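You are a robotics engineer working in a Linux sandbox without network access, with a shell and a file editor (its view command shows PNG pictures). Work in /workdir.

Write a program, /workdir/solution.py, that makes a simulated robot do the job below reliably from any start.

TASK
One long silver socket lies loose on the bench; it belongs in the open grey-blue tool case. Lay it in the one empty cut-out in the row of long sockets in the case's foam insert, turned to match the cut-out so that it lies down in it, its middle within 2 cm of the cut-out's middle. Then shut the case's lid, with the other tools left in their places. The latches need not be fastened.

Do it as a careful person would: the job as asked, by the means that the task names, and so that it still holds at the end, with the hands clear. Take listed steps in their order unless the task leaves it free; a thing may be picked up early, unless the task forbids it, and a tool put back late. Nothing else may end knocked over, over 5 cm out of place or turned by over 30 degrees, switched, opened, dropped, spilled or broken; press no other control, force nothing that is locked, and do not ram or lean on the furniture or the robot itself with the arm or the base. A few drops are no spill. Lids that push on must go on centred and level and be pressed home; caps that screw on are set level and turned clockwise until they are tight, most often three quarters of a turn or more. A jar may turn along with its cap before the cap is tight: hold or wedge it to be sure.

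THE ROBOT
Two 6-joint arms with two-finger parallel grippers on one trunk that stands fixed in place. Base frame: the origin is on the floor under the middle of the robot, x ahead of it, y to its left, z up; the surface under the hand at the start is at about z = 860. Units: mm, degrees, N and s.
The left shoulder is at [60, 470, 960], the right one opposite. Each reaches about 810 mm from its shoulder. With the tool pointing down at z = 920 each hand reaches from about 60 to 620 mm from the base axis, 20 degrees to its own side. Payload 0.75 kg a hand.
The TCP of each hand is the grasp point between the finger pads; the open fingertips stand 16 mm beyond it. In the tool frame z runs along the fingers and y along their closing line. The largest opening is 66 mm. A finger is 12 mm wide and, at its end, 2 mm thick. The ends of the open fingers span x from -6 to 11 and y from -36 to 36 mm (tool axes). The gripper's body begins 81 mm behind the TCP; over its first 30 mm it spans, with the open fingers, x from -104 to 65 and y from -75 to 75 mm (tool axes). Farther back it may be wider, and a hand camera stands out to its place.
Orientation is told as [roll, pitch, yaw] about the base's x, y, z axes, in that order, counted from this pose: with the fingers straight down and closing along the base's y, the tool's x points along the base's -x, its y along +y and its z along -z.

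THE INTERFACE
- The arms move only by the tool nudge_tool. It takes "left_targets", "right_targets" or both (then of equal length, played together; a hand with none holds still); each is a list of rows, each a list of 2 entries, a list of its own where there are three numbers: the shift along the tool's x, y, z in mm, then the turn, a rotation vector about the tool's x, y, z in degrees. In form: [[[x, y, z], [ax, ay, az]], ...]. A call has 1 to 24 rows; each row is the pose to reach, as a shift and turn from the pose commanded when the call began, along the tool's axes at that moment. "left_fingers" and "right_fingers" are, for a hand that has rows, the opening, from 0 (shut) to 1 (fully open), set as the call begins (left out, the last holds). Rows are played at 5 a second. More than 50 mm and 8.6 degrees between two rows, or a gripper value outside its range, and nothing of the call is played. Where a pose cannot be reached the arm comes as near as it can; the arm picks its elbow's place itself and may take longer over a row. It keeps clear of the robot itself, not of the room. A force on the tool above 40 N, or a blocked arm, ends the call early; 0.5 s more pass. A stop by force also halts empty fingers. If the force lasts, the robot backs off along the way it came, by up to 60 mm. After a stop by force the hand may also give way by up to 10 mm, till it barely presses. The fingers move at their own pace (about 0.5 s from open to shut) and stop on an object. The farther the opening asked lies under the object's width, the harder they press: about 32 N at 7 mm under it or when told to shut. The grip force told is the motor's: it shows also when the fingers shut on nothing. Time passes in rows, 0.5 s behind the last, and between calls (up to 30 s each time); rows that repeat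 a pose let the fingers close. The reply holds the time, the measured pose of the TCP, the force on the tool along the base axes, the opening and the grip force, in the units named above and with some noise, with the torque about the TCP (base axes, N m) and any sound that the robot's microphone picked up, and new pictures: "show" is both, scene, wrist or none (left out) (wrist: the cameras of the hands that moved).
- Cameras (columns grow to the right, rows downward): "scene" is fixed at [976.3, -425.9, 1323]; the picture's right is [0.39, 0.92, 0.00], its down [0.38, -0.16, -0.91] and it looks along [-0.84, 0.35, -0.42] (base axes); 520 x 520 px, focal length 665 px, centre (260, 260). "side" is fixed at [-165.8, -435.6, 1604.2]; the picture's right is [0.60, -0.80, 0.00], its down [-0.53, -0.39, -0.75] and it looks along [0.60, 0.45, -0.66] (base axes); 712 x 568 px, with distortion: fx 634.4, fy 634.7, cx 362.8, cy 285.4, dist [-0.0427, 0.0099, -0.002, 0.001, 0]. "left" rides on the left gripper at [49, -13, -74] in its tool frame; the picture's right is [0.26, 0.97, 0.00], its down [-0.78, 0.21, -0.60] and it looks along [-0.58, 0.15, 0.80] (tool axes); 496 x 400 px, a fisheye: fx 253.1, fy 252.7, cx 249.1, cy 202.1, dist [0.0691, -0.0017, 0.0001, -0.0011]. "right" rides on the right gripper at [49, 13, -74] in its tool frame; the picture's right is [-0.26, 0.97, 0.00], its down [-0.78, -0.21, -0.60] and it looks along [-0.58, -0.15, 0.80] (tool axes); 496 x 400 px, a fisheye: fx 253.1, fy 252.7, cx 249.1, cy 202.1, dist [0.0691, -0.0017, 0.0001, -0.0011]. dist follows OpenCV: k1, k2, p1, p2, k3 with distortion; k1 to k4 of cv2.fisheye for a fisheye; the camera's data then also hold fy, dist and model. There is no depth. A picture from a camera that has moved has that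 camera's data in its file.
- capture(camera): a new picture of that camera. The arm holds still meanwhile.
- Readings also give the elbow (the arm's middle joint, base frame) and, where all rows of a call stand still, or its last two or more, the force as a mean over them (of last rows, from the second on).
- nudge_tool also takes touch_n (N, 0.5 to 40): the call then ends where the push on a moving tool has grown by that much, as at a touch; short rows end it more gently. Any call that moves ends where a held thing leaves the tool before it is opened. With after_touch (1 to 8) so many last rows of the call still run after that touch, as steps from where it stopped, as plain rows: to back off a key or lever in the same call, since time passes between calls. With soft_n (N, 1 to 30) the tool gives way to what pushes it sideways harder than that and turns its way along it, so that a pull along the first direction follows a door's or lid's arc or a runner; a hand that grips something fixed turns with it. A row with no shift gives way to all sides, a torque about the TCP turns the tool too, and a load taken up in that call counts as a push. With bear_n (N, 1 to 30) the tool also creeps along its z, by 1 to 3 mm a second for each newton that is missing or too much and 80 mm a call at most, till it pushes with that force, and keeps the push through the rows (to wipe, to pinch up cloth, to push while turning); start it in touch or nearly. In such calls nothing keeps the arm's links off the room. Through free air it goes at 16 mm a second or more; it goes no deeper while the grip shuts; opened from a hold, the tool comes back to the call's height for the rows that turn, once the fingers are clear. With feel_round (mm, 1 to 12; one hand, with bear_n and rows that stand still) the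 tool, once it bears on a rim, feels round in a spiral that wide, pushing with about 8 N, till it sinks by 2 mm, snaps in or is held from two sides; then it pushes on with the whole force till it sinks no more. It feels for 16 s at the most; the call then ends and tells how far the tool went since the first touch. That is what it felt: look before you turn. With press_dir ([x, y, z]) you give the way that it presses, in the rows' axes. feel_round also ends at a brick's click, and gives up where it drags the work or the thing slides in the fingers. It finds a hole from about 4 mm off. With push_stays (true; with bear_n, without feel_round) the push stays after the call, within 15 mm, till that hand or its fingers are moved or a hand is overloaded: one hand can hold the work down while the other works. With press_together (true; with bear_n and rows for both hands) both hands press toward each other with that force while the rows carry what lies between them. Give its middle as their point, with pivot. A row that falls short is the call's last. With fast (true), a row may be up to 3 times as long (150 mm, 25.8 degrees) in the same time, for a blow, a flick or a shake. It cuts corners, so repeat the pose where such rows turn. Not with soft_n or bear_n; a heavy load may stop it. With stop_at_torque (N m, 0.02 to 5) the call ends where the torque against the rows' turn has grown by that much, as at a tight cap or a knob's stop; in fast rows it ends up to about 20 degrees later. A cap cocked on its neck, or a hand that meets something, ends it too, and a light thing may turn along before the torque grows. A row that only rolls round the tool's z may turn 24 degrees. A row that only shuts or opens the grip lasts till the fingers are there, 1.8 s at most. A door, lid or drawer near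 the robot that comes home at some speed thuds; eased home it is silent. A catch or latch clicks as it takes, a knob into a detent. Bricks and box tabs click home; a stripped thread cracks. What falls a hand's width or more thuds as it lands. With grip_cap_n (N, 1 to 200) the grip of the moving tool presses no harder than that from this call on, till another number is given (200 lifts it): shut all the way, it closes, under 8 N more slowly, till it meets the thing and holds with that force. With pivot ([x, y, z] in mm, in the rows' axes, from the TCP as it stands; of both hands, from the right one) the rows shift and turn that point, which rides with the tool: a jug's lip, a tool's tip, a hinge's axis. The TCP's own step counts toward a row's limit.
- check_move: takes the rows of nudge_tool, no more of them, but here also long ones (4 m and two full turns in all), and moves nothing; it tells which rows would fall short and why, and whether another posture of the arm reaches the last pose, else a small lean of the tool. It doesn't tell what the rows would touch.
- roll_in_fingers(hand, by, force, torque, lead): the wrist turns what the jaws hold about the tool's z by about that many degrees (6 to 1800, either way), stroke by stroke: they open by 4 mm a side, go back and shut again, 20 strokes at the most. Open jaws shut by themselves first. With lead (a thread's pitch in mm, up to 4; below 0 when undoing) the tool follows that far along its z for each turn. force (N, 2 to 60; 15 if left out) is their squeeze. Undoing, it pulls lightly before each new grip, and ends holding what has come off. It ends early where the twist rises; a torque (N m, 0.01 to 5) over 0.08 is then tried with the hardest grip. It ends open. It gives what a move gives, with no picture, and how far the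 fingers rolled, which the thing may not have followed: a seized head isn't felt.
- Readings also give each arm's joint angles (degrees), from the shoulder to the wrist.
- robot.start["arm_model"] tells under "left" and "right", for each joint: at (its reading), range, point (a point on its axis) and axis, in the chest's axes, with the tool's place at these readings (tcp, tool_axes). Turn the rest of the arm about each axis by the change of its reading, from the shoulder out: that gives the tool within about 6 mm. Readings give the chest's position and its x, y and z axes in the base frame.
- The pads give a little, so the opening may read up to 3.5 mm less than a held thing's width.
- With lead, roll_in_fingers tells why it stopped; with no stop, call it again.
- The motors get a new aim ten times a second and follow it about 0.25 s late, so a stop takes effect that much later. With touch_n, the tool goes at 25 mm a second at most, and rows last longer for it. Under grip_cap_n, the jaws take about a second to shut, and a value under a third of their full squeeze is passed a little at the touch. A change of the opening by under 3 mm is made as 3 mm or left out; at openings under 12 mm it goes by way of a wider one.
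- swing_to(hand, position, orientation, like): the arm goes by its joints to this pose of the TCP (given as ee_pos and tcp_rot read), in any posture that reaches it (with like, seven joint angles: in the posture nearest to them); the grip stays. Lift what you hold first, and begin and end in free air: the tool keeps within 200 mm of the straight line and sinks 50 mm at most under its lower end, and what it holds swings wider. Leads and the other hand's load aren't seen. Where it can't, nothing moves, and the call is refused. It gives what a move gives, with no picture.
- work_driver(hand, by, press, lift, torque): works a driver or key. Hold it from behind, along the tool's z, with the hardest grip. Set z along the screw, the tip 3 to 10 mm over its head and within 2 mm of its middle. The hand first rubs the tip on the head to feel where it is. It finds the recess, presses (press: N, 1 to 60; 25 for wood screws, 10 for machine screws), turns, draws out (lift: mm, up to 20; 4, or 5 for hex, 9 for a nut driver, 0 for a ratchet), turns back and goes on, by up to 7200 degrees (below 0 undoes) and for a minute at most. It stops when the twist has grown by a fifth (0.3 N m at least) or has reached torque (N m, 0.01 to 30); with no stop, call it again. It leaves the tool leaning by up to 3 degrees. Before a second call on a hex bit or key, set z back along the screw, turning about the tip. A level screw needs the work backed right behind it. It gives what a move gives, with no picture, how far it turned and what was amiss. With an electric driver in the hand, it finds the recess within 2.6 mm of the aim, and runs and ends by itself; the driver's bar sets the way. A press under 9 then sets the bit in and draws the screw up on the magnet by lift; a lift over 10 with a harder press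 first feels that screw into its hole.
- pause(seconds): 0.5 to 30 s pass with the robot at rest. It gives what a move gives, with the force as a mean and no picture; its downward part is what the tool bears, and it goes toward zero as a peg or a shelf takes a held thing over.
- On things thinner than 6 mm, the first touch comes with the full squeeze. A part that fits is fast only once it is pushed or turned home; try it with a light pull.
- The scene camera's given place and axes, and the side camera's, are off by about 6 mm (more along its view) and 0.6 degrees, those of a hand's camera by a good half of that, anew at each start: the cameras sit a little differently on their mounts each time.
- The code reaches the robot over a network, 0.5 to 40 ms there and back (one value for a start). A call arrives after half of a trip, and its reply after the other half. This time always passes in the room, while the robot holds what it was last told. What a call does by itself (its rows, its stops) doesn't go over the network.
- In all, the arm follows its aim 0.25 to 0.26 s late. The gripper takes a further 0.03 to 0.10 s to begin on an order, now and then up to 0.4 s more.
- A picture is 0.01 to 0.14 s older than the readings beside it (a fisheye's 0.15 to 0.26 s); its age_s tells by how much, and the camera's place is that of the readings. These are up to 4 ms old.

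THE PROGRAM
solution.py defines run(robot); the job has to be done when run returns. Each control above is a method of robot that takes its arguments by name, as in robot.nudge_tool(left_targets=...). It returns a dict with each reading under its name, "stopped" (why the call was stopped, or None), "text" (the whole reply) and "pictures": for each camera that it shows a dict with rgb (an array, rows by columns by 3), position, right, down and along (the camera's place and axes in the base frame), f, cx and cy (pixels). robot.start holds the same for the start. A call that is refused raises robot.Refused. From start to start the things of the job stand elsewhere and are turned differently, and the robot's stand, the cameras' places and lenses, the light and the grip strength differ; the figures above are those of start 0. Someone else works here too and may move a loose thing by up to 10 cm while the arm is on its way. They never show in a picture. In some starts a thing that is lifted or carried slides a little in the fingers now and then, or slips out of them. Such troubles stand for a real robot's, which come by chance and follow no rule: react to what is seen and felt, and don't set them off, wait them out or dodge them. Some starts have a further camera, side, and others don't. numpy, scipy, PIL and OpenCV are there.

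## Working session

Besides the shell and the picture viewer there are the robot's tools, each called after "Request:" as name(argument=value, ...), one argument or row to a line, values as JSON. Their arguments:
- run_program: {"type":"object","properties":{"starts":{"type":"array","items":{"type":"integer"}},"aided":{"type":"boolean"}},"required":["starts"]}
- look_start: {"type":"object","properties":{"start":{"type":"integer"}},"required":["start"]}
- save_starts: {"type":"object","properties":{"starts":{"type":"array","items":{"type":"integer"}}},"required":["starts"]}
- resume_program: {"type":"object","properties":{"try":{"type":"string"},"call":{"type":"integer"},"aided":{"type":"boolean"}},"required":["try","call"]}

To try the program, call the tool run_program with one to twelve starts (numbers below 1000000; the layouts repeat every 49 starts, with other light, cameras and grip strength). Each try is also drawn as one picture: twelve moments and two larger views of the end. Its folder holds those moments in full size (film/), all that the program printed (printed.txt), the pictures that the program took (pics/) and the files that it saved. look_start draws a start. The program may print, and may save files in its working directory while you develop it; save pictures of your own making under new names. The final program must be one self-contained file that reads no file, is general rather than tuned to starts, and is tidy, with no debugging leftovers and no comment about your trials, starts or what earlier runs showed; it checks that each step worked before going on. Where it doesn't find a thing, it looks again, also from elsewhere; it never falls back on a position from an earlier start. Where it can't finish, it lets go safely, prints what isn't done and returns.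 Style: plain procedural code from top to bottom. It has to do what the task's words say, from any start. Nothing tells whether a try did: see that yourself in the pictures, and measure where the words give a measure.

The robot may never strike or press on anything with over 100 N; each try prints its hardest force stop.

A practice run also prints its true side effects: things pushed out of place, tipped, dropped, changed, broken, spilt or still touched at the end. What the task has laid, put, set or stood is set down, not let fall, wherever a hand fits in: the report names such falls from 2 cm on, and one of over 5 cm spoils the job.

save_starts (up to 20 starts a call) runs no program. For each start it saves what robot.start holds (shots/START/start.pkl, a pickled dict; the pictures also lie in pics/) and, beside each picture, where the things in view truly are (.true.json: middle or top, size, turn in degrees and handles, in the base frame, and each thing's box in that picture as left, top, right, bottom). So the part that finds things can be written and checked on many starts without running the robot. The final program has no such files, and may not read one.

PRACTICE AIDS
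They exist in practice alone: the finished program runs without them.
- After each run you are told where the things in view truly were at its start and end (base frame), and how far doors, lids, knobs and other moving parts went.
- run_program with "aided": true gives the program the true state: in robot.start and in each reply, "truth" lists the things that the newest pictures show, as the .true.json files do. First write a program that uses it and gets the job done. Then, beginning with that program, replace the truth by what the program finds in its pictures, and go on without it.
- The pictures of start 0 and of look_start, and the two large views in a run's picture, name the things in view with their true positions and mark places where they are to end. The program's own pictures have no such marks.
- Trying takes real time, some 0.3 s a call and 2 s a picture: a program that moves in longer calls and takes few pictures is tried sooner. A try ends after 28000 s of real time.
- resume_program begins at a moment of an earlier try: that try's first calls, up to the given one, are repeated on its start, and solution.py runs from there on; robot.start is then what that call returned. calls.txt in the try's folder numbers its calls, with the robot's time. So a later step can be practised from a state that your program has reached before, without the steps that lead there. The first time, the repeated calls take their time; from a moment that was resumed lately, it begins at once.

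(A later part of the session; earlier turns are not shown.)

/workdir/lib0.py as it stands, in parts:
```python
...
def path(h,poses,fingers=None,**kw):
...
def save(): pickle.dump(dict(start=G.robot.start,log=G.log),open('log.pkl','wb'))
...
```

Request:
run_program(
  starts=[42,43,44,45,46,47,48],
)

```text
start 42: the program ran to its end; ended at 159 s after 88 calls; force stops 0; side effects: none; picture: runs/027_start42/film.png
truly, at the start (base frame, mm): 10 mm deep socket middle [335.0, 50.0, 867.0], turned -90.0 degrees; tool case foam top [384.0, -222.0, 874.0], turned -101.0 degrees; tool case lid middle [475.0, -240.0, 933.0], turned to 105.0 degrees (shut 0.0, open 105.0); tool case right latch middle [471.0, -288.0, 1006.0], turned to 80.0 degrees (shut 0.0, open 80.0); tool case left latch middle [490.0, -194.0, 1006.0], turned to 80.0 degrees (shut 0.0, open 80.0); 6 mm deep socket middle [344.0, -308.0, 872.0], turned -101.0 degrees; 7 mm deep socket middle [349.0, -282.0, 872.0], turned -101.0 degrees; universal joint tip middle [402.0, -317.0, 872.0], turned to 0.0 degrees (shut 0.0, open 40.0); universal joint middle [407.0, -296.0, 872.0], turned 6.0 degrees; 8 mm deep socket middle [354.0, -256.0, 872.0], turned -102.0 degrees; 9 mm deep socket middle [360.0, -231.0, 872.0], turned -102.0 degrees; tool case middle [382.0, -222.0, 872.0], turned -101.0 degrees; 11 mm deep socket middle [370.0, -177.0, 874.0], turned -101.0 degrees; tee handle head middle [406.0, -183.0, 875.0], slid to -0.0 (shut 0.0, open 47.0); sliding tee handle middle [406.0, -183.0, 872.0], turned -101.0 degrees; spinner handle middle [423.0, -204.0, 877.0], turned 169.0 degrees
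truly, at the end (base frame, mm): 10 mm deep socket middle [367.0, -204.0, 873.0], turned -101.0 degrees; tool case foam top [387.0, -221.0, 874.0], turned -102.0 degrees; tool case lid middle [387.0, -221.0, 904.0], turned to -0.0 degrees (shut 0.0, open 105.0); 6 mm deep socket middle [347.0, -306.0, 872.0], turned -102.0 degrees; tool case right latch middle [308.0, -254.0, 890.0], turned to 79.7 degrees (shut 0.0, open 80.0); 7 mm deep socket middle [352.0, -280.0, 872.0], turned -102.0 degrees; 8 mm deep socket middle [357.0, -254.0, 872.0], turned -101.0 degrees; 9 mm deep socket middle [363.0, -228.0, 872.0], turned -101.0 degrees; tool case middle [385.0, -221.0, 872.0], turned -102.0 degrees; tool case left latch middle [327.0, -160.0, 890.0], turned to 79.7 degrees (shut 0.0, open 80.0); 11 mm deep socket middle [373.0, -176.0, 873.0], turned -101.0 degrees; tee handle head middle [409.0, -182.0, 875.0], slid to -0.0 (shut 0.0, open 47.0); sliding tee handle middle [409.0, -182.0, 872.0], turned -101.0 degrees; parts tray middle [550.0, 335.0, 870.0], turned -94.0 degrees; spinner handle middle [426.0, -203.0, 877.0], turned 169.0 degrees; 12 mm deep socket middle [378.0, -152.0, 874.0], turned -102.0 degrees
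truly, parts that move: tool case lid turns from 0 (shut) to 105 (open) degrees: 105 at the start, -0 to 105 on the way, -0 at the end; tool case right latch turns from 0 (shut) to 80 (open) degrees: 80 at the start, 79.7 to 80 on the way, 79.7 at the end; tool case left latch turns from 0 (shut) to 80 (open) degrees: 80 at the start, 79.7 to 80 on the way, 79.7 at the end; universal joint tip turns from 0 (shut) to 40 (open) degrees: 0 at the start, 0 to 0 on the way, 0 at the end; tee handle head slides from 0 (shut) to 47 (open) mm: -0 at the start, -0 to -0 on the way, -0 at the end; universal joint cross turns from 0 (shut) to 40 (open) degrees: 0 at the start, 0 to 0 on the way, -0 at the end; breaker bar head turns from 0 (shut) to 90 (open) degrees: -0 at the start, -0 to -0 on the way, -0 at the end; ratchet drive square turns from 0 (shut) to 360 (open) degrees: -0 at the start, -0 to -0 on the way, -0 at the end

start 43: the program ran to its end; ended at 163 s after 87 calls; force stops 0; side effects: none; picture: runs/027_start43/film.png
truly, at the start (base frame, mm): 10 mm deep socket middle [335.0, 50.0, 867.0], turned -90.0 degrees; tool case foam top [344.0, -268.0, 874.0], turned -110.0 degrees; tool case lid middle [432.0, -300.0, 933.0], turned to 105.0 degrees (shut 0.0, open 105.0); tool case right latch middle [420.0, -347.0, 1006.0], turned to 80.0 degrees (shut 0.0, open 80.0); 6 mm deep socket middle [291.0, -348.0, 872.0], turned -110.0 degrees; universal joint tip middle [348.0, -364.0, 872.0], turned to 0.0 degrees (shut 0.0, open 40.0); 7 mm deep socket middle [300.0, -323.0, 872.0], turned -110.0 degrees; tool case left latch middle [453.0, -256.0, 1006.0], turned to 80.0 degrees (shut 0.0, open 80.0); universal joint middle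 [355.0, -345.0, 872.0], turned -2.0 degrees; 8 mm deep socket middle [310.0, -298.0, 872.0], turned -110.0 degrees; 9 mm deep socket middle [319.0, -273.0, 872.0], turned -110.0 degrees; tool case middle [342.0, -267.0, 872.0], turned -110.0 degrees; 11 mm deep socket middle [337.0, -222.0, 874.0], turned -110.0 degrees; tee handle head middle [371.0, -232.0, 875.0], slid to -0.0 (shut 0.0, open 47.0); sliding tee handle middle [371.0, -232.0, 872.0], turned -110.0 degrees; parts tray middle [550.0, 335.0, 870.0], turned -94.0 degrees
truly, at the end (base frame, mm): 10 mm deep socket middle [332.0, -246.0, 873.0], turned -109.0 degrees; tool case foam top [348.0, -267.0, 874.0], turned -110.0 degrees; tool case lid middle [348.0, -267.0, 904.0], turned to -0.0 degrees (shut 0.0, open 105.0); universal joint tip middle [352.0, -363.0, 872.0], turned to 0.0 degrees (shut 0.0, open 40.0); 6 mm deep socket middle [295.0, -346.0, 872.0], turned -110.0 degrees; universal joint middle [359.0, -344.0, 872.0], turned -111.0 degrees; 7 mm deep socket middle [305.0, -320.0, 872.0], turned -110.0 degrees; tool case right latch middle [265.0, -287.0, 890.0], turned to 79.7 degrees (shut 0.0, open 80.0); 8 mm deep socket middle [313.0, -296.0, 872.0], turned -110.0 degrees; 9 mm deep socket middle [323.0, -272.0, 872.0], turned -110.0 degrees; tool case middle [347.0, -266.0, 872.0], turned -110.0 degrees; tee handle head middle [375.0, -231.0, 875.0], slid to -0.0 (shut 0.0, open 47.0); 11 mm deep socket middle [341.0, -220.0, 873.0], turned -110.0 degrees; sliding tee handle middle [375.0, -231.0, 872.0], turned -110.0 degrees; tool case left latch middle [298.0, -197.0, 890.0], turned to 79.7 degrees (shut 0.0, open 80.0); spinner handle middle [390.0, -255.0, 877.0], turned 160.0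 degrees
truly, parts that move: tool case lid turns from 0 (shut) to 105 (open) degrees: 105 at the start, -0 to 105 on the way, -0 at the end; tool case right latch turns from 0 (shut) to 80 (open) degrees: 80 at the start, 79.7 to 80 on the way, 79.7 at the end; universal joint tip turns from 0 (shut) to 40 (open) degrees: 0 at the start, 0 to 0 on the way, 0 at the end; tool case left latch turns from 0 (shut) to 80 (open) degrees: 80 at the start, 79.7 to 80 on the way, 79.7 at the end; tee handle head slides from 0 (shut) to 47 (open) mm: -0 at the start, -0 to -0 on the way, -0 at the end; universal joint cross turns from 0 (shut) to 40 (open) degrees: 0 at the start, 0 to 0 on the way, -0 at the end; breaker bar head turns from 0 (shut) to 90 (open) degrees: -0 at the start, -0 to -0 on the way, -0 at the end; ratchet drive square turns from 0 (shut) to 360 (open) degrees: -0 at the start, -0 to -0 on the way, -0 at the end

start 44: the program ran to its end; ended at 193 s after 105 calls; force stops 0; side effects: none; picture: runs/027_start44/film.png
truly, at the start (base frame, mm): 10 mm deep socket middle [335.0, 50.0, 867.0], turned -90.0 degrees; tool case foam top [414.0, -226.0, 874.0], turned -167.0 degrees; tool case lid middle [435.0, -317.0, 933.0], turned to 105.0 degrees (shut 0.0, open 105.0); tool case right latch middle [390.0, -333.0, 1006.0], turned to 80.0 degrees (shut 0.0, open 80.0); tool case left latch middle [483.0, -311.0, 1006.0], turned to 80.0 degrees (shut 0.0, open 80.0); universal joint tip middle [336.0, -282.0, 872.0], turned to 0.0 degrees (shut 0.0, open 40.0); universal joint middle [356.0, -277.0, 872.0], turned -59.0 degrees; 6 mm deep socket middle [319.0, -225.0, 872.0], turned -167.0 degrees; 7 mm deep socket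 middle [344.0, -219.0, 872.0], turned -167.0 degrees; 8 mm deep socket middle [370.0, -213.0, 872.0], turned -167.0 degrees; 9 mm deep socket middle [396.0, -207.0, 872.0], turned -167.0 degrees; tool case middle [414.0, -224.0, 872.0], turned -167.0 degrees; spinner handle middle [447.0, -254.0, 877.0], turned 103.0 degrees; tee handle head middle [459.0, -229.0, 875.0], slid to -0.0 (shut 0.0, open 47.0); sliding tee handle middle [459.0, -229.0, 872.0], turned -167.0 degrees; 11 mm deep socket middle [449.0, -195.0, 874.0], turned -167.0 degrees
truly, at the end (base frame, mm): 10 mm deep socket middle [421.0, -196.0, 873.0], turned -166.0 degrees; tool case foam top [414.0, -221.0, 874.0], turned -166.0 degrees; tool case lid middle [414.0, -221.0, 904.0], turned to -0.0 degrees (shut 0.0, open 105.0); universal joint tip middle [336.0, -277.0, 872.0], turned to 0.0 degrees (shut 0.0, open 40.0); universal joint cross middle [346.0, -275.0, 872.0], turned to -0.0 degrees (shut 0.0, open 40.0); universal joint middle [356.0, -273.0, 872.0], turned -167.0 degrees; 6 mm deep socket middle [320.0, -221.0, 872.0], turned -166.0 degrees; 7 mm deep socket middle [346.0, -215.0, 872.0], turned -166.0 degrees; 8 mm deep socket middle [371.0, -208.0, 872.0], turned -166.0 degrees; tool case middle [413.0, -219.0, 872.0], turned -166.0 degrees; 9 mm deep socket middle [396.0, -203.0, 872.0], turned -166.0 degrees; tool case right latch middle [350.0, -164.0, 890.0], turned to 79.7 degrees (shut 0.0, open 80.0); spinner handle middle [448.0, -249.0, 877.0], turned 104.0 degrees; tee handle head middle [459.0, -224.0, 875.0], slid to -0.0 (shut 0.0, open 47.0); sliding tee handle middle [459.0, -224.0, 872.0], turned -166.0 degrees; parts tray middle [550.0, 335.0, 870.0], turned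 -94.0 degrees
truly, parts that move: tool case lid turns from 0 (shut) to 105 (open) degrees: 105 at the start, -0 to 105 on the way, -0 at the end; tool case right latch turns from 0 (shut) to 80 (open) degrees: 80 at the start, 79.7 to 80 on the way, 79.7 at the end; tool case left latch turns from 0 (shut) to 80 (open) degrees: 80 at the start, 79.8 to 80 on the way, 79.8 at the end; universal joint tip turns from 0 (shut) to 40 (open) degrees: 0 at the start, 0 to 0 on the way, 0 at the end; tee handle head slides from 0 (shut) to 47 (open) mm: -0 at the start, -0 to -0 on the way, -0 at the end; universal joint cross turns from 0 (shut) to 40 (open) degrees: 0 at the start, 0 to 0 on the way, -0 at the end; breaker bar head turns from 0 (shut) to 90 (open) degrees: -0 at the start, -0 to -0 on the way, -0 at the end; ratchet drive square turns from 0 (shut) to 360 (open) degrees: -0 at the start, -0 to -0 on the way, -0 at the end

start 45: the program ran to its end; ended at 219 s after 118 calls; force stops 0; side effects: none; picture: runs/027_start45/film.png
truly, at the start (base frame, mm): 10 mm deep socket middle [335.0, 50.0, 867.0], turned -90.0 degrees; tool case foam top [423.0, -88.0, 874.0], turned -19.0 degrees; tool case lid middle [453.0, 0.0, 933.0], turned to 105.0 degrees (shut 0.0, open 105.0); tool case left latch middle [410.0, 20.0, 1006.0], turned to 80.0 degrees (shut 0.0, open 80.0); tool case right latch middle [500.0, -11.0, 1006.0], turned to 80.0 degrees (shut 0.0, open 80.0); spinner handle middle [411.0, -47.0, 877.0], turned -109.0 degrees; 13 mm deep socket middle [329.0, -79.0, 875.0], turned -19.0 degrees; 12 mm deep socket middle [354.0, -88.0, 874.0], turned -19.0 degrees; 11 mm deep socket middle [377.0, -96.0, 874.0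], turned -19.0 degrees; tee handle head middle [387.0, -61.0, 875.0], slid to -0.0 (shut 0.0, open 47.0); sliding tee handle middle [387.0, -61.0, 872.0], turned -19.0 degrees; 9 mm deep socket middle [428.0, -113.0, 872.0], turned -20.0 degrees; 8 mm deep socket middle [453.0, -122.0, 872.0], turned -19.0 degrees; tool case middle [422.0, -90.0, 872.0], turned -19.0 degrees; 7 mm deep socket middle [478.0, -131.0, 872.0], turned -19.0 degrees; 6 mm deep socket middle [503.0, -139.0, 872.0], turned -19.0 degrees
truly, at the end (base frame, mm): 10 mm deep socket middle [404.0, -101.0, 873.0], turned -19.0 degrees; tool case foam top [424.0, -84.0, 874.0], turned -20.0 degrees; tool case lid middle [424.0, -84.0, 904.0], turned to -0.0 degrees (shut 0.0, open 105.0); parts tray middle [550.0, 335.0, 870.0], turned -94.0 degrees; tool case left latch middle [355.0, -135.0, 890.0], turned to 79.7 degrees (shut 0.0, open 80.0); tool case right latch middle [446.0, -167.0, 890.0], turned to 79.7 degrees (shut 0.0, open 80.0); 9 mm deep socket middle [429.0, -110.0, 872.0], turned -20.0 degrees; 11 mm deep socket middle [378.0, -92.0, 874.0], turned -19.0 degrees; 8 mm deep socket middle [454.0, -118.0, 872.0], turned -20.0 degrees; 12 mm deep socket middle [355.0, -83.0, 874.0], turned -20.0 degrees; 7 mm deep socket middle [479.0, -127.0, 872.0], turned -19.0 degrees; 13 mm deep socket middle [330.0, -74.0, 875.0], turned -20.0 degrees; 6 mm deep socket middle [503.0, -136.0, 872.0], turned -19.0 degrees
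truly, parts that move: tool case lid turns from 0 (shut) to 105 (open) degrees: 105 at the start, -0 to 105 on the way, -0 at the end; tool case left latch turns from 0 (shut) to 80 (open) degrees: 80 at the start, 79.7 to 80 on the way, 79.7 at the end; tool case right latch turns from 0 (shut) to 80 (open) degrees: 80 at the start, 79.7 to 80 on the way, 79.7 at the end; tee handle head slides from 0 (shut) to 47 (open) mm: -0 at the start, -0 to -0 on the way, -0 at the end; torque tester spindle turns from 0 (shut) to 12 (open) degrees: 0 at the start, 0 to 0 on the way, 0 at the end; universal joint cross turns from 0 (shut) to 40 (open) degrees: 0 at the start, 0 to 0 on the way, -0 at the end; breaker bar head turns from 0 (shut) to 90 (open) degrees: -0 at the start, -0 to -0 on the way, -0 at the end; universal joint tip turns from 0 (shut) to 40 (open) degrees: 0 at the start, 0 to 0 on the way, 0 at the end

start 46: the program ran to its end; ended at 242 s after 127 calls; force stops 0; side effects: none; picture: runs/027_start46/film.png
truly, at the start (base frame, mm): 10 mm deep socket middle [385.0, 150.0, 867.0], turned -90.0 degrees; tool case foam top [385.0, -175.0, 874.0], turned -163.0 degrees; tool case lid middle [413.0, -264.0, 933.0], turned to 105.0 degrees (shut 0.0, open 105.0); tool case right latch middle [368.0, -283.0, 1006.0], turned to 80.0 degrees (shut 0.0, open 80.0); tool case left latch middle [460.0, -254.0, 1006.0], turned to 80.0 degrees (shut 0.0, open 80.0); universal joint middle [331.0, -230.0, 872.0], turned -55.0 degrees; universal joint cross middle [321.0, -234.0, 872.0], turned to 0.0 degrees (shut 0.0, open 40.0); universal joint tip middle [311.0, -237.0, 872.0], turned to 0.0 degrees (shut 0.0, open 40.0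); 7 mm deep socket middle [315.0, -173.0, 872.0], turned -162.0 degrees; 6 mm deep socket middle [290.0, -181.0, 872.0], turned -163.0 degrees; 8 mm deep socket middle [341.0, -165.0, 872.0], turned -163.0 degrees; 9 mm deep socket middle [366.0, -158.0, 872.0], turned -163.0 degrees; tool case middle [384.0, -173.0, 872.0], turned -163.0 degrees; spinner handle middle [419.0, -201.0, 877.0], turned 107.0 degrees; tee handle head middle [430.0, -175.0, 875.0], slid to -0.0 (shut 0.0, open 47.0); sliding tee handle middle [430.0, -175.0, 872.0], turned -163.0 degrees
truly, at the end (base frame, mm): 10 mm deep socket middle [394.0, -148.0, 873.0], turned 18.0 degrees; tool case foam top [387.0, -173.0, 874.0], turned -163.0 degrees; tool case lid middle [387.0, -173.0, 904.0], turned to -0.0 degrees (shut 0.0, open 105.0); universal joint tip middle [311.0, -235.0, 872.0], turned to 0.0 degrees (shut 0.0, open 40.0); universal joint cross middle [321.0, -232.0, 872.0], turned to -0.0 degrees (shut 0.0, open 40.0); universal joint middle [331.0, -229.0, 872.0], turned -164.0 degrees; 6 mm deep socket middle [292.0, -178.0, 872.0], turned -163.0 degrees; 7 mm deep socket middle [319.0, -170.0, 872.0], turned -163.0 degrees; 8 mm deep socket middle [344.0, -162.0, 872.0], turned -163.0 degrees; tool case middle [387.0, -171.0, 872.0], turned -163.0 degrees; spinner handle middle [421.0, -199.0, 877.0], turned 107.0 degrees; 9 mm deep socket middle [368.0, -155.0, 872.0], turned -163.0 degrees; tee handle head middle [432.0, -174.0, 875.0], slid to -0.0 (shut 0.0, open 47.0); sliding tee handle middle [432.0, -174.0, 872.0], turned -163.0 degrees; tool case right latch middle [321.0, -118.0, 890.0], turned to 79.6 degrees (shut 0.0, open 80.0); 11 mm deep socket middle [419.0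, -140.0, 874.0], turned -163.0 degrees
truly, parts that move: tool case lid turns from 0 (shut) to 105 (open) degrees: 105 at the start, -0 to 105 on the way, -0 at the end; tool case right latch turns from 0 (shut) to 80 (open) degrees: 80 at the start, 79.6 to 80 on the way, 79.6 at the end; tool case left latch turns from 0 (shut) to 80 (open) degrees: 80 at the start, 79.7 to 80 on the way, 79.7 at the end; universal joint cross turns from 0 (shut) to 40 (open) degrees: 0 at the start, 0 to 0 on the way, -0 at the end; universal joint tip turns from 0 (shut) to 40 (open) degrees: 0 at the start, 0 to 0 on the way, 0 at the end; tee handle head slides from 0 (shut) to 47 (open) mm: -0 at the start, -0 to -0 on the way, -0 at the end; breaker bar head turns from 0 (shut) to 90 (open) degrees: -0 at the start, -0 to -0 on the way, -0 at the end; ratchet drive square turns from 0 (shut) to 360 (open) degrees: -0 at the start, -0 to -0 on the way, -0 at the end

start 47: the program ran to its end; ended at 226 s after 120 calls; force stops 0; side effects: none; picture: runs/027_start47/film.png
truly, at the start (base frame, mm): 10 mm deep socket middle [385.0, 100.0, 867.0], turned -90.0 degrees; tool case foam top [414.0, -192.0, 874.0], turned -146.0 degrees; tool case lid middle [466.0, -270.0, 933.0], turned to 105.0 degrees (shut 0.0, open 105.0); tool case right latch middle [428.0, -300.0, 1006.0], turned to 80.0 degrees (shut 0.0, open 80.0); tool case left latch middle [508.0, -247.0, 1006.0], turned to 80.0 degrees (shut 0.0, open 80.0); 6 mm deep socket middle [324.0, -225.0, 872.0], turned -146.0 degrees; universal joint tip middle [360.0, -272.0, 872.0], turned to 0.0 degrees (shut 0.0, open 40.0); 7 mm deep socket middle [347.0, -210.0, 872.0], turned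 -146.0 degrees; universal joint middle [377.0, -261.0, 872.0], turned -39.0 degrees; 8 mm deep socket middle [369.0, -195.0, 872.0], turned -147.0 degrees; 9 mm deep socket middle [391.0, -181.0, 872.0], turned -147.0 degrees; tool case middle [413.0, -191.0, 872.0], turned -146.0 degrees; tee handle head middle [457.0, -179.0, 875.0], slid to -0.0 (shut 0.0, open 47.0); 11 mm deep socket middle [436.0, -151.0, 874.0], turned -146.0 degrees; sliding tee handle middle [457.0, -179.0, 872.0], turned -146.0 degrees; spinner handle middle [454.0, -207.0, 877.0], turned 124.0 degrees
truly, at the end (base frame, mm): 10 mm deep socket middle [414.0, -163.0, 873.0], turned 33.0 degrees; tool case foam top [414.0, -189.0, 874.0], turned -147.0 degrees; tool case lid middle [414.0, -189.0, 904.0], turned to -0.0 degrees (shut 0.0, open 105.0); universal joint tip middle [359.0, -269.0, 872.0], turned to 0.0 degrees (shut 0.0, open 40.0); universal joint cross middle [368.0, -263.0, 872.0], turned to -0.0 degrees (shut 0.0, open 40.0); universal joint middle [376.0, -257.0, 872.0], turned -147.0 degrees; 6 mm deep socket middle [324.0, -221.0, 872.0], turned -147.0 degrees; 7 mm deep socket middle [346.0, -207.0, 872.0], turned -147.0 degrees; 8 mm deep socket middle [369.0, -191.0, 872.0], turned -147.0 degrees; tool case right latch middle [335.0, -155.0, 890.0], turned to 79.8 degrees (shut 0.0, open 80.0); 9 mm deep socket middle [391.0, -178.0, 872.0], turned -148.0 degrees; tool case middle [413.0, -188.0, 872.0], turned -147.0 degrees; spinner handle middle [454.0, -205.0, 877.0], turned 123.0 degrees; tee handle head middle [457.0, -177.0, 875.0], slid to -0.0 (shut 0.0, open 47.0); sliding tee handle middle [457.0, -177.0, 872.0], turned -147.0 degrees; 11 mm deep socket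 middle [436.0, -148.0, 874.0], turned -147.0 degrees
truly, parts that move: tool case lid turns from 0 (shut) to 105 (open) degrees: 105 at the start, -0 to 105 on the way, -0 at the end; tool case right latch turns from 0 (shut) to 80 (open) degrees: 80 at the start, 79.8 to 80 on the way, 79.8 at the end; tool case left latch turns from 0 (shut) to 80 (open) degrees: 80 at the start, 79.8 to 80 on the way, 79.8 at the end; universal joint tip turns from 0 (shut) to 40 (open) degrees: 0 at the start, 0 to 0 on the way, 0 at the end; tee handle head slides from 0 (shut) to 47 (open) mm: -0 at the start, -0 to -0 on the way, -0 at the end; universal joint cross turns from 0 (shut) to 40 (open) degrees: 0 at the start, 0 to 0 on the way, -0 at the end; breaker bar head turns from 0 (shut) to 90 (open) degrees: -0 at the start, -0 to -0 on the way, -0 at the end; ratchet drive square turns from 0 (shut) to 360 (open) degrees: -0 at the start, -0 to -0 on the way, -0 at the end

start 48: the program ran to its end; ended at 170 s after 92 calls; force stops 0; side effects: none; picture: runs/027_start48/film.png
truly, at the start (base frame, mm): 10 mm deep socket middle [335.0, 50.0, 867.0], turned -90.0 degrees; tool case foam top [379.0, -215.0, 874.0], turned -148.0 degrees; tool case lid middle [429.0, -294.0, 933.0], turned to 105.0 degrees (shut 0.0, open 105.0); tool case right latch middle [391.0, -324.0, 1006.0], turned to 80.0 degrees (shut 0.0, open 80.0); tool case left latch middle [472.0, -273.0, 1006.0], turned to 80.0 degrees (shut 0.0, open 80.0); universal joint middle [341.0, -283.0, 872.0], turned -40.0 degrees; universal joint tip middle [323.0, -294.0, 872.0], turned to 0.0 degrees (shut 0.0, open 40.0); 6 mm deep socket middle [289.0, -245.0,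 872.0], turned -148.0 degrees; 7 mm deep socket middle [311.0, -231.0, 872.0], turned -148.0 degrees; 8 mm deep socket middle [334.0, -217.0, 872.0], turned -148.0 degrees; 9 mm deep socket middle [356.0, -203.0, 872.0], turned -148.0 degrees; tool case middle [378.0, -214.0, 872.0], turned -148.0 degrees; tee handle head middle [423.0, -204.0, 875.0], slid to -0.0 (shut 0.0, open 47.0); spinner handle middle [419.0, -231.0, 877.0], turned 122.0 degrees; sliding tee handle middle [423.0, -204.0, 872.0], turned -148.0 degrees; 11 mm deep socket middle [402.0, -174.0, 874.0], turned -148.0 degrees
truly, at the end (base frame, mm): 10 mm deep socket middle [378.0, -183.0, 873.0], turned -149.0 degrees; tool case foam top [379.0, -209.0, 874.0], turned -148.0 degrees; tool case lid middle [379.0, -209.0, 904.0], turned to -0.0 degrees (shut 0.0, open 105.0); universal joint tip middle [323.0, -288.0, 872.0], turned to 0.0 degrees (shut 0.0, open 40.0); universal joint middle [340.0, -277.0, 872.0], turned -148.0 degrees; 6 mm deep socket middle [289.0, -239.0, 872.0], turned -148.0 degrees; 7 mm deep socket middle [312.0, -224.0, 872.0], turned -148.0 degrees; 8 mm deep socket middle [335.0, -210.0, 872.0], turned -148.0 degrees; tool case middle [378.0, -208.0, 872.0], turned -148.0 degrees; tool case right latch middle [301.0, -174.0, 890.0], turned to 79.6 degrees (shut 0.0, open 80.0); 9 mm deep socket middle [357.0, -197.0, 872.0], turned -148.0 degrees; spinner handle middle [420.0, -226.0, 877.0], turned 121.0 degrees; tee handle head middle [423.0, -198.0, 875.0], slid to -0.0 (shut 0.0, open 47.0); sliding tee handle middle [423.0, -198.0, 872.0], turned -148.0 degrees; parts tray middle [550.0, 335.0, 870.0], turned -94.0 degrees; 11 mm deep socket middle [403.0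, -169.0, 874.0], turned -148.0 degrees
truly, parts that move: tool case lid turns from 0 (shut) to 105 (open) degrees: 105 at the start, -0 to 105 on the way, -0 at the end; tool case right latch turns from 0 (shut) to 80 (open) degrees: 80 at the start, 79.6 to 80 on the way, 79.6 at the end; tool case left latch turns from 0 (shut) to 80 (open) degrees: 80 at the start, 79.6 to 80 on the way, 79.6 at the end; universal joint tip turns from 0 (shut) to 40 (open) degrees: 0 at the start, 0 to 0 on the way, 0 at the end; tee handle head slides from 0 (shut) to 47 (open) mm: -0 at the start, -0 to -0 on the way, -0 at the end; universal joint cross turns from 0 (shut) to 40 (open) degrees: 0 at the start, 0 to 0 on the way, -0 at the end; breaker bar head turns from 0 (shut) to 90 (open) degrees: -0 at the start, -0 to -0 on the way, -0 at the end; ratchet drive square turns from 0 (shut) to 360 (open) degrees: -0 at the start, -0 to -0 on the way, -0 at the end
```

```bash
cd /workdir && python - <<'EOF'
import numpy as np
# start: socket end (x,y,z,yaw), foam end (x,y,yaw), foam start (x,y,yaw)
D={196:(378,-186,873,-19,399,-169,-19,398,-176,-20),250:(376,-162,873,-45,401,-156,-46,395,-164,-46),304:(315,-265,873,-47,341,-260,-47,334,-265,-48),
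358:(336,-195,873,-113,352,-216,-112,350,-216,-112),412:(421,49,873,-165,413,24,-165,410,25,-164),466:(483,-302,873,163,504,-285,-17,503,-286,-17),
35:(449,-283,873,-80,473,-294,-80,469,-293,-80),36:(474,-235,873,145,498,-224,-35,495,-228,-35),37:(402,-170,873,-19,421,-153,-18,419,-156,-19),
38:(434,-118,873,-116,448,-140,-116,445,-145,-116),39:(447,-98,873,-80,471,-108,-81,468,-109,-81),40:(372,-34,873,-148,372,-60,-149,369,-57,-149),
41:(381,-89,873,-47,407,-84,-48,406,-90,-47),42:(367,-204,873,-101,387,-221,-102,384,-222,-101),43:(332,-246,873,-109,348,-267,-110,344,-268,-110),
44:(421,-196,873,-166,414,-221,-166,414,-226,-167),45:(404,-101,873,-19,424,-84,-20,423,-88,-19),46:(394,-148,873,18,387,-173,-163,385,-175,-163),
47:(414,-163,873,33,414,-189,-147,414,-192,-146),48:(378,-183,873,-149,379,-209,-148,379,-215,-148)}
for k,(x,y,z,a,fx,fy,fa,sx,sy,sa) in D.items():
    c,s=np.cos(np.radians(fa)),np.sin(np.radians(fa))
    l=np.array([c*(x-fx)+s*(y-fy),-s*(x-fx)+c*(y-fy)])
    print(k,'in foam frame',l.round(1),'off %.1f mm'%np.linalg.norm(l-[-13.25,-22.4]),'twist',(a-fa+90)%180-90,'flipped' if abs((a-fa+180)%360-180)>90 else '','case moved %.1f'%np.hypot(fx-sx,fy-sy))
EOF
head -c 700 runs/027_start46/calls.txt; echo; cat runs/02[567]_start*/printed.txt | head -5; for d in runs/02[567]_start*; do cmp -s $d/solution.py solution.py || echo differs $d; done
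```

```text
196 in foam frame [-14.3 -22.9] off 1.2 mm twist 0  case moved 7.1
250 in foam frame [-13.1 -22.2] off 0.3 mm twist 1  case moved 10.0
304 in foam frame [-14.1 -22.4] off 0.8 mm twist 0  case moved 8.6
358 in foam frame [-13.5 -22.7] off 0.4 mm twist -1  case moved 2.0
412 in foam frame [-14.2 -22.1] off 1.0 mm twist 0  case moved 3.2
466 in foam frame [-15.1 -22.4] off 1.9 mm twist 0 flipped case moved 1.4
35 in foam frame [-15.  -21.7] off 1.9 mm twist 0  case moved 4.1
36 in foam frame [-13.4 -22.8] off 0.4 mm twist 0 flipped case moved 5.0
37 in foam frame [-12.8 -22. ] off 0.6 mm twist -1  case moved 3.6
38 in foam frame [-13.6 -22.2] off 0.4 mm twist 0  case moved 5.8
39 in foam frame [-13.6 -22.1] off 0.5 mm twist 1  case moved 3.2
40 in foam frame [-13.4 -22.3] off 0.2 mm twist 1  case moved 4.2
41 in foam frame [-13.7 -22.7] off 0.5 mm twist 1  case moved 6.1
42 in foam frame [-12.5 -23.1] off 1.0 mm twist 1  case moved 3.2
43 in foam frame [-14.3 -22.2] off 1.0 mm twist 1  case moved 4.1
44 in foam frame [-12.8 -22.6] off 0.4 mm twist 0  case moved 5.0
45 in foam frame [-13.  -22.8] off 0.5 mm twist 1  case moved 4.1
46 in foam frame [-14.  -21.9] off 0.9 mm twist 1 flipped case moved 2.8
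47 in foam frame [-14.2 -21.8] off 1.1 mm twist 0 flipped case moved 3.0
48 in foam frame [-12.9 -22.6] off 0.4 mm twist -1  case moved 6.0
1 1.8 s swing_to
2 3.1 s swing_to
3 6.0 s nudge_tool
4 6.1 s capture
5 13.9 s nudge_tool
6 15.0 s nudge_tool
7 15.0 s capture
8 21.4 s nudge_tool
9 22.5 s nudge_tool
10 22.5 s capture
11 26.3 s nudge_tool
12 31.3 s nudge_tool
13 31.3 s capture
14 37.2 s nudge_tool
15 42.5 s nudge_tool
16 43.2 s nudge_tool
17 43.3 s capture
18 49.3 s nudge_tool
19 50.0 s nudge_tool
20 50.0 s capture
21 55.0 s nudge_tool
22 55.0 s capture
23 58.3 s nudge_tool
24 58.3 s capture
25 62.4 s nudge_tool
26 67.7 s nudge_tool
27 71.8 s nudge_tool
28 71.9 s capture
29 73.5 s nudge_tool
30 74.5 s nudge_tool
31 74.5 s capture
32 75.9 s nudge_tool
33 76.8 s nudge_tool
34 77.8 s nudge_tool
35 78.7 s nudge_tool
36 79.6 s nu
```

View /workdir/runs/025_start250/film.png

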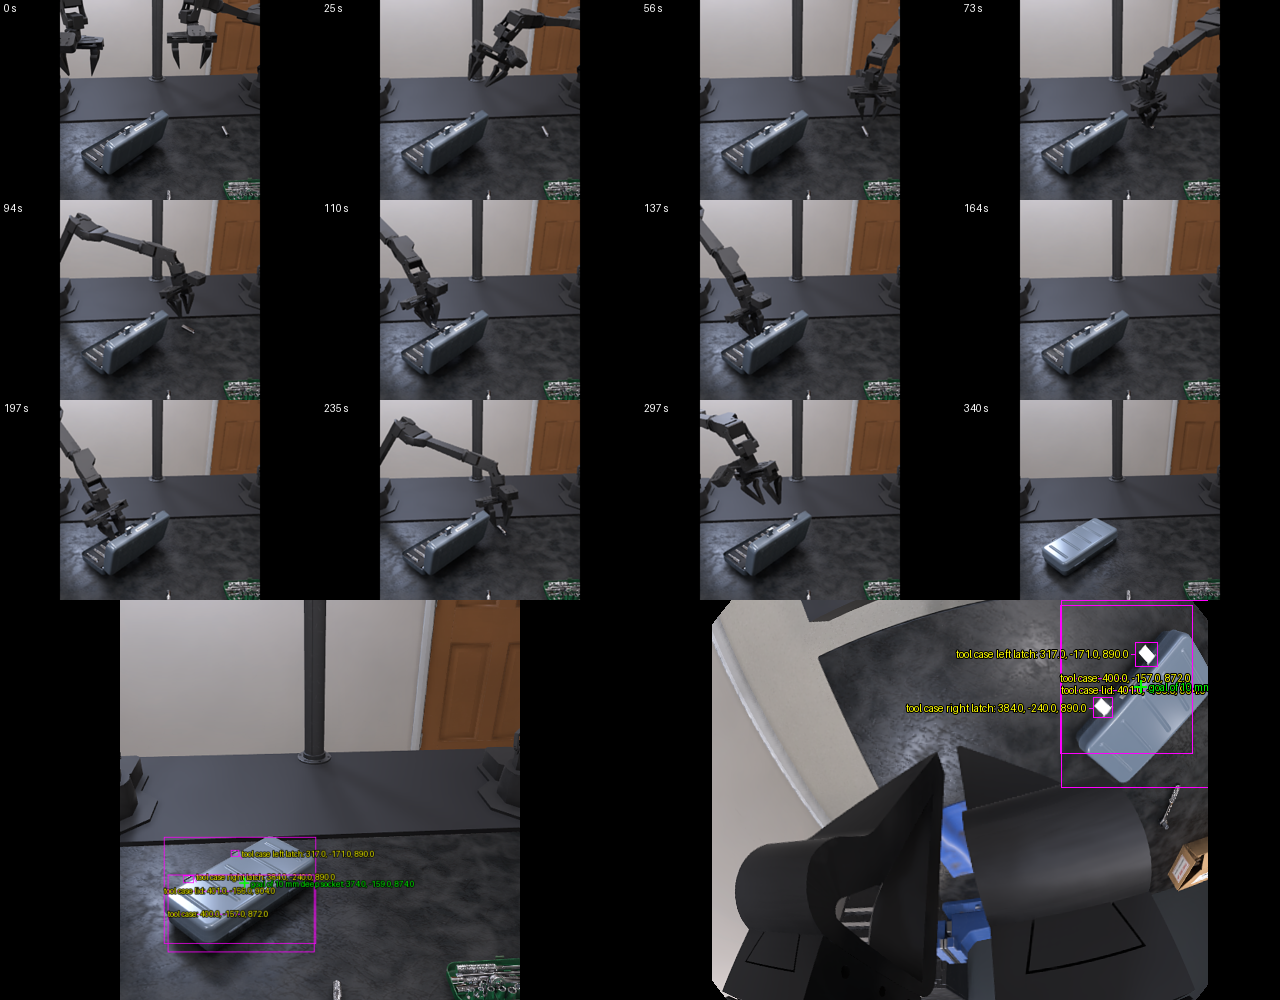

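```bash
cd /workdir && for d in runs/02[567]_start*; do echo -n "$d: "; ls $d/pics/*.png | grep -v 000_ | sed 's/.*\///; s/.png//; s/_left/L/; s/_right/R/; s/^0*//' | tr '\n' ' '; echo; done | sed 's/runs\/02._start//'; python - <<'EOF'
from PIL import Image, ImageDraw
import glob,os
def sheet(run,first,name,cols=6):
    fs=[f for f in sorted(glob.glob(f'/workdir/runs/{run}/pics/*.png')) if not os.path.basename(f).startswith('000')][first:]
    w,h=300,200
    out=Image.new('RGB',(w*cols,h*((len(fs)+cols-1)//cols)))
    for i,f in enumerate(fs):
        im=Image.open(f).convert('RGB').crop((68,0,428,240)).resize((w,h))
        ImageDraw.Draw(im).text((3,3),os.path.basename(f)[:-4],fill='yellow')
        out.paste(im,(w*(i%cols),h*(i//cols)))
    out.save(f'/workdir/v/{name}.png')
sheet('025_start250',11,'a')
sheet('025_start196',9,'b')
EOF
```

```text
196: 5R 7R 11R 15L 21L 24L 26L 29L 36R 44R 58R 70R 80R 82R 95R 101R 110R 113R 119R 143R 148R 153R 158R 
250: 5R 7R 11R 15L 17L 21L 24L 27L 31L 34L 42L 65R 67R 76R 83R 89R 95R 121R 123R 127L 132R 135R 164R 166R 174R 179R 182R 184R 202R 205R 210R 214R 
304: 5R 8R 11R 15L 17L 21L 24L 26L 33R 37R 52R 59R 61R 64R 106R 110R 114R 119R 
358: 4R 8R 11R 15L 19L 23L 25L 28L 32L 35L 44L 70R 73R 86R 92R 95R 99R 118R 120R 125R 131R 
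412: 5R 7R 10R 13R 17L 21L 24L 26L 29L 32L 36L 45L 54L 59L 67L 95L 97L 103R 110L 116L 
466: 5R 7R 11R 15L 18L 20L 24L 28L 30L 38L 63R 71R 80R 87R 89R 93R 117R 120R 123R 129R 
35: 5R 9R 13R 17L 19L 23L 26L 29L 35R 42R 52R 59R 62R 70R 93R 95R 101R 106R 
36: 5R 7R 11R 15L 17L 21L 24L 28L 34L 36L 44L 70R 72R 79R 85R 87R 90R 111R 113R 118R 123R 
37: 5R 7R 11R 15L 21L 24L 26L 29L 33L 36L 44L 68R 70R 77R 87R 89R 94R 114R 116R 122R 127R 
38: 5R 7R 11R 18L 22L 25L 27L 31L 39R 47R 54R 60R 63R 65R 89R 93R 97R 102R 
39: 5R 9R 13R 17L 21L 23L 26L 28L 32L 34L 42L 64R 66R 75R 85R 87R 90R 111R 113R 118R 123R 
40: 5R 7R 10R 14R 18L 22L 26L 28L 32L 36L 38L 46L 52L 55L 62L 96L 102L 110R 115R 
41: 5R 7R 10R 14R 20L 24L 27L 29L 33L 40R 45R 55R 61R 64R 66R 87R 93L 97L 102R 107R 
42: 5R 8R 12R 17L 21L 23L 26L 30L 37R 39R 46R 52R 56R 60R 82R 84R 88R 94R 
43: 4R 7R 11R 18L 21L 23L 26L 28L 35R 37R 48R 54R 56R 59R 79R 83R 87R 92R 
44: 5R 7R 11R 15L 21L 23L 26L 30L 37R 43R 48R 55R 57R 61R 97R 101R 105L 110R 115R 
45: 5R 7R 11R 14R 20L 22L 26L 29L 31L 38R 42R 47R 50R 54L 56L 62R 64R 73R 81R 83R 88R 112R 116R 119R 125R 
46: 5R 9R 13R 17L 23L 27L 30L 32L 38L 42L 51L 77R 80R 90R 98R 101R 107R 123R 127R 132L 137R 142R 
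47: 5R 9R 12R 16L 20L 24L 27L 29L 35L 39L 50L 75R 78R 83R 91R 95R 97R 116R 120R 123L 128R 133R 
48: 5R 9R 13R 17L 21L 25L 28L 30L 37R 39R 48R 55R 58R 61R 85R 89R 93R 98R 
```

View /workdir/v/a.png

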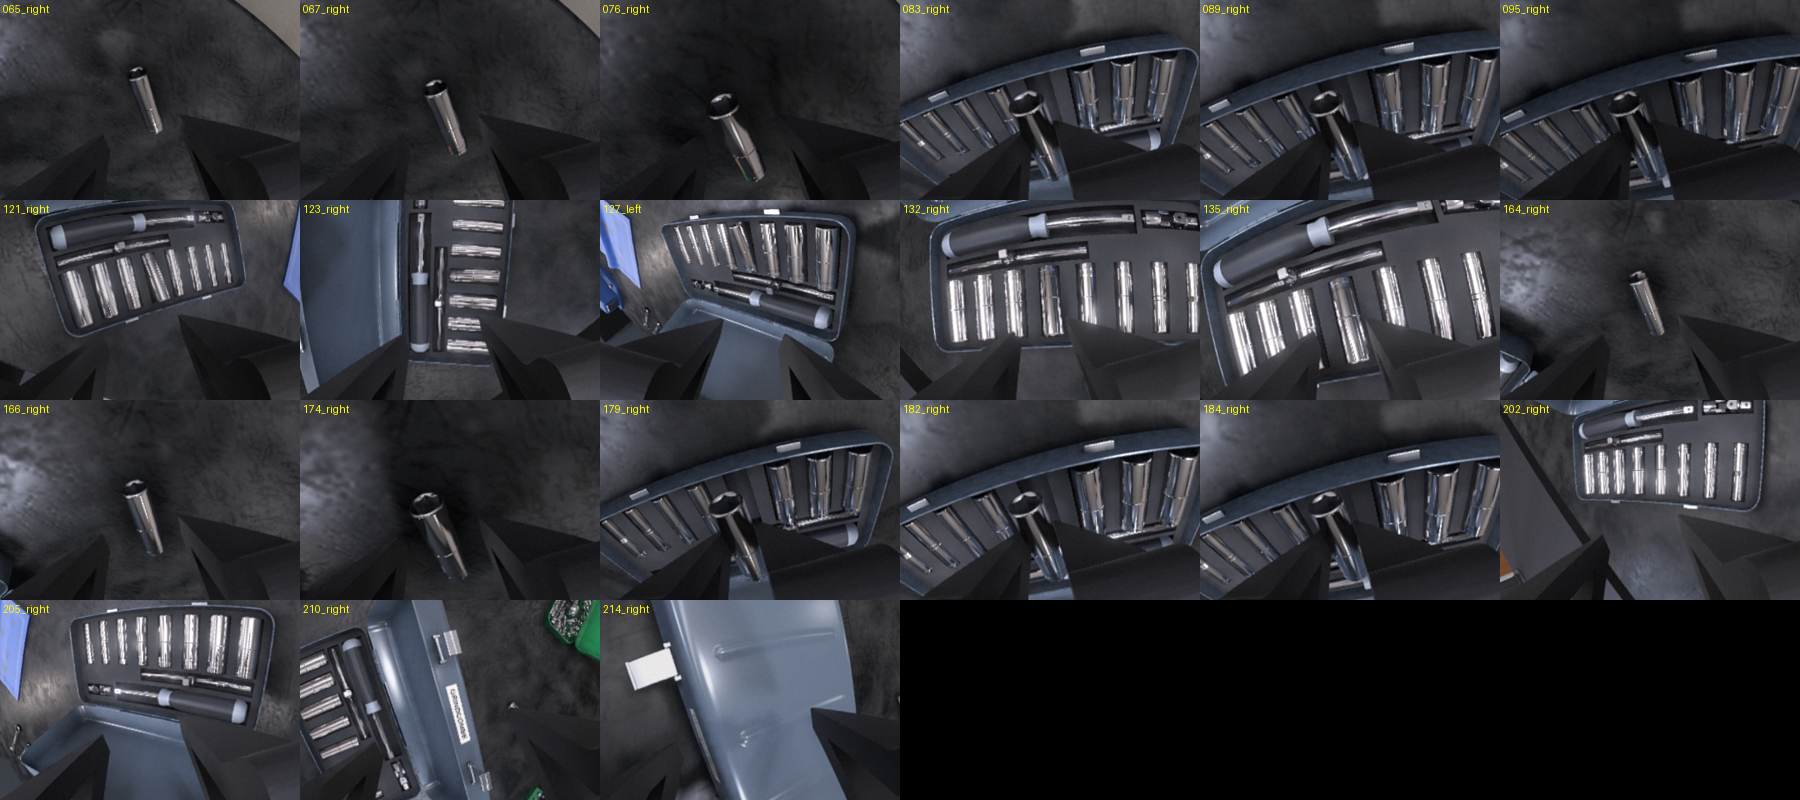

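View /workdir/v/b.png

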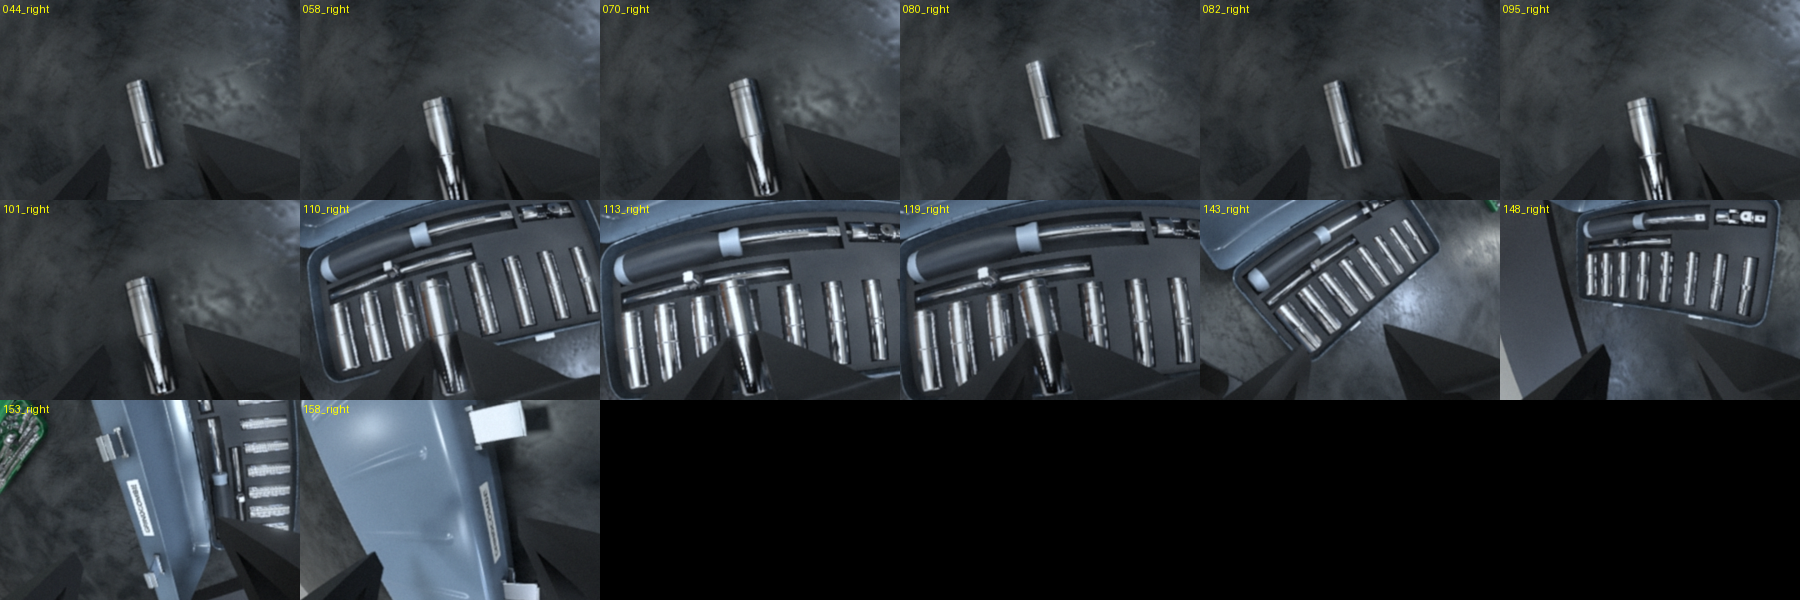

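```bash
cd /workdir && python - <<'EOF'
from PIL import Image, ImageDraw
import glob,os
def sheet(fs,name,cols=6):
    w,h=298,240
    out=Image.new('RGB',(w*cols,h*((len(fs)+cols-1)//cols)))
    for i,f in enumerate(fs):
        im=Image.open(f).convert('RGB').resize((w,h))
        ImageDraw.Draw(im).text((3,3),f.split('/')[3][4:]+' '+os.path.basename(f)[:-4],fill='yellow')
        out.paste(im,(w*(i%cols),h*(i//cols)))
    out.save(f'/workdir/v/{name}.png')
def pics(run): return [f for f in sorted(glob.glob(f'/workdir/runs/{run}/pics/*.png')) if not os.path.basename(f).startswith('000')]
sheet(pics('027_start45')[6:24],'a')
EOF
```

```text
(no output)
```

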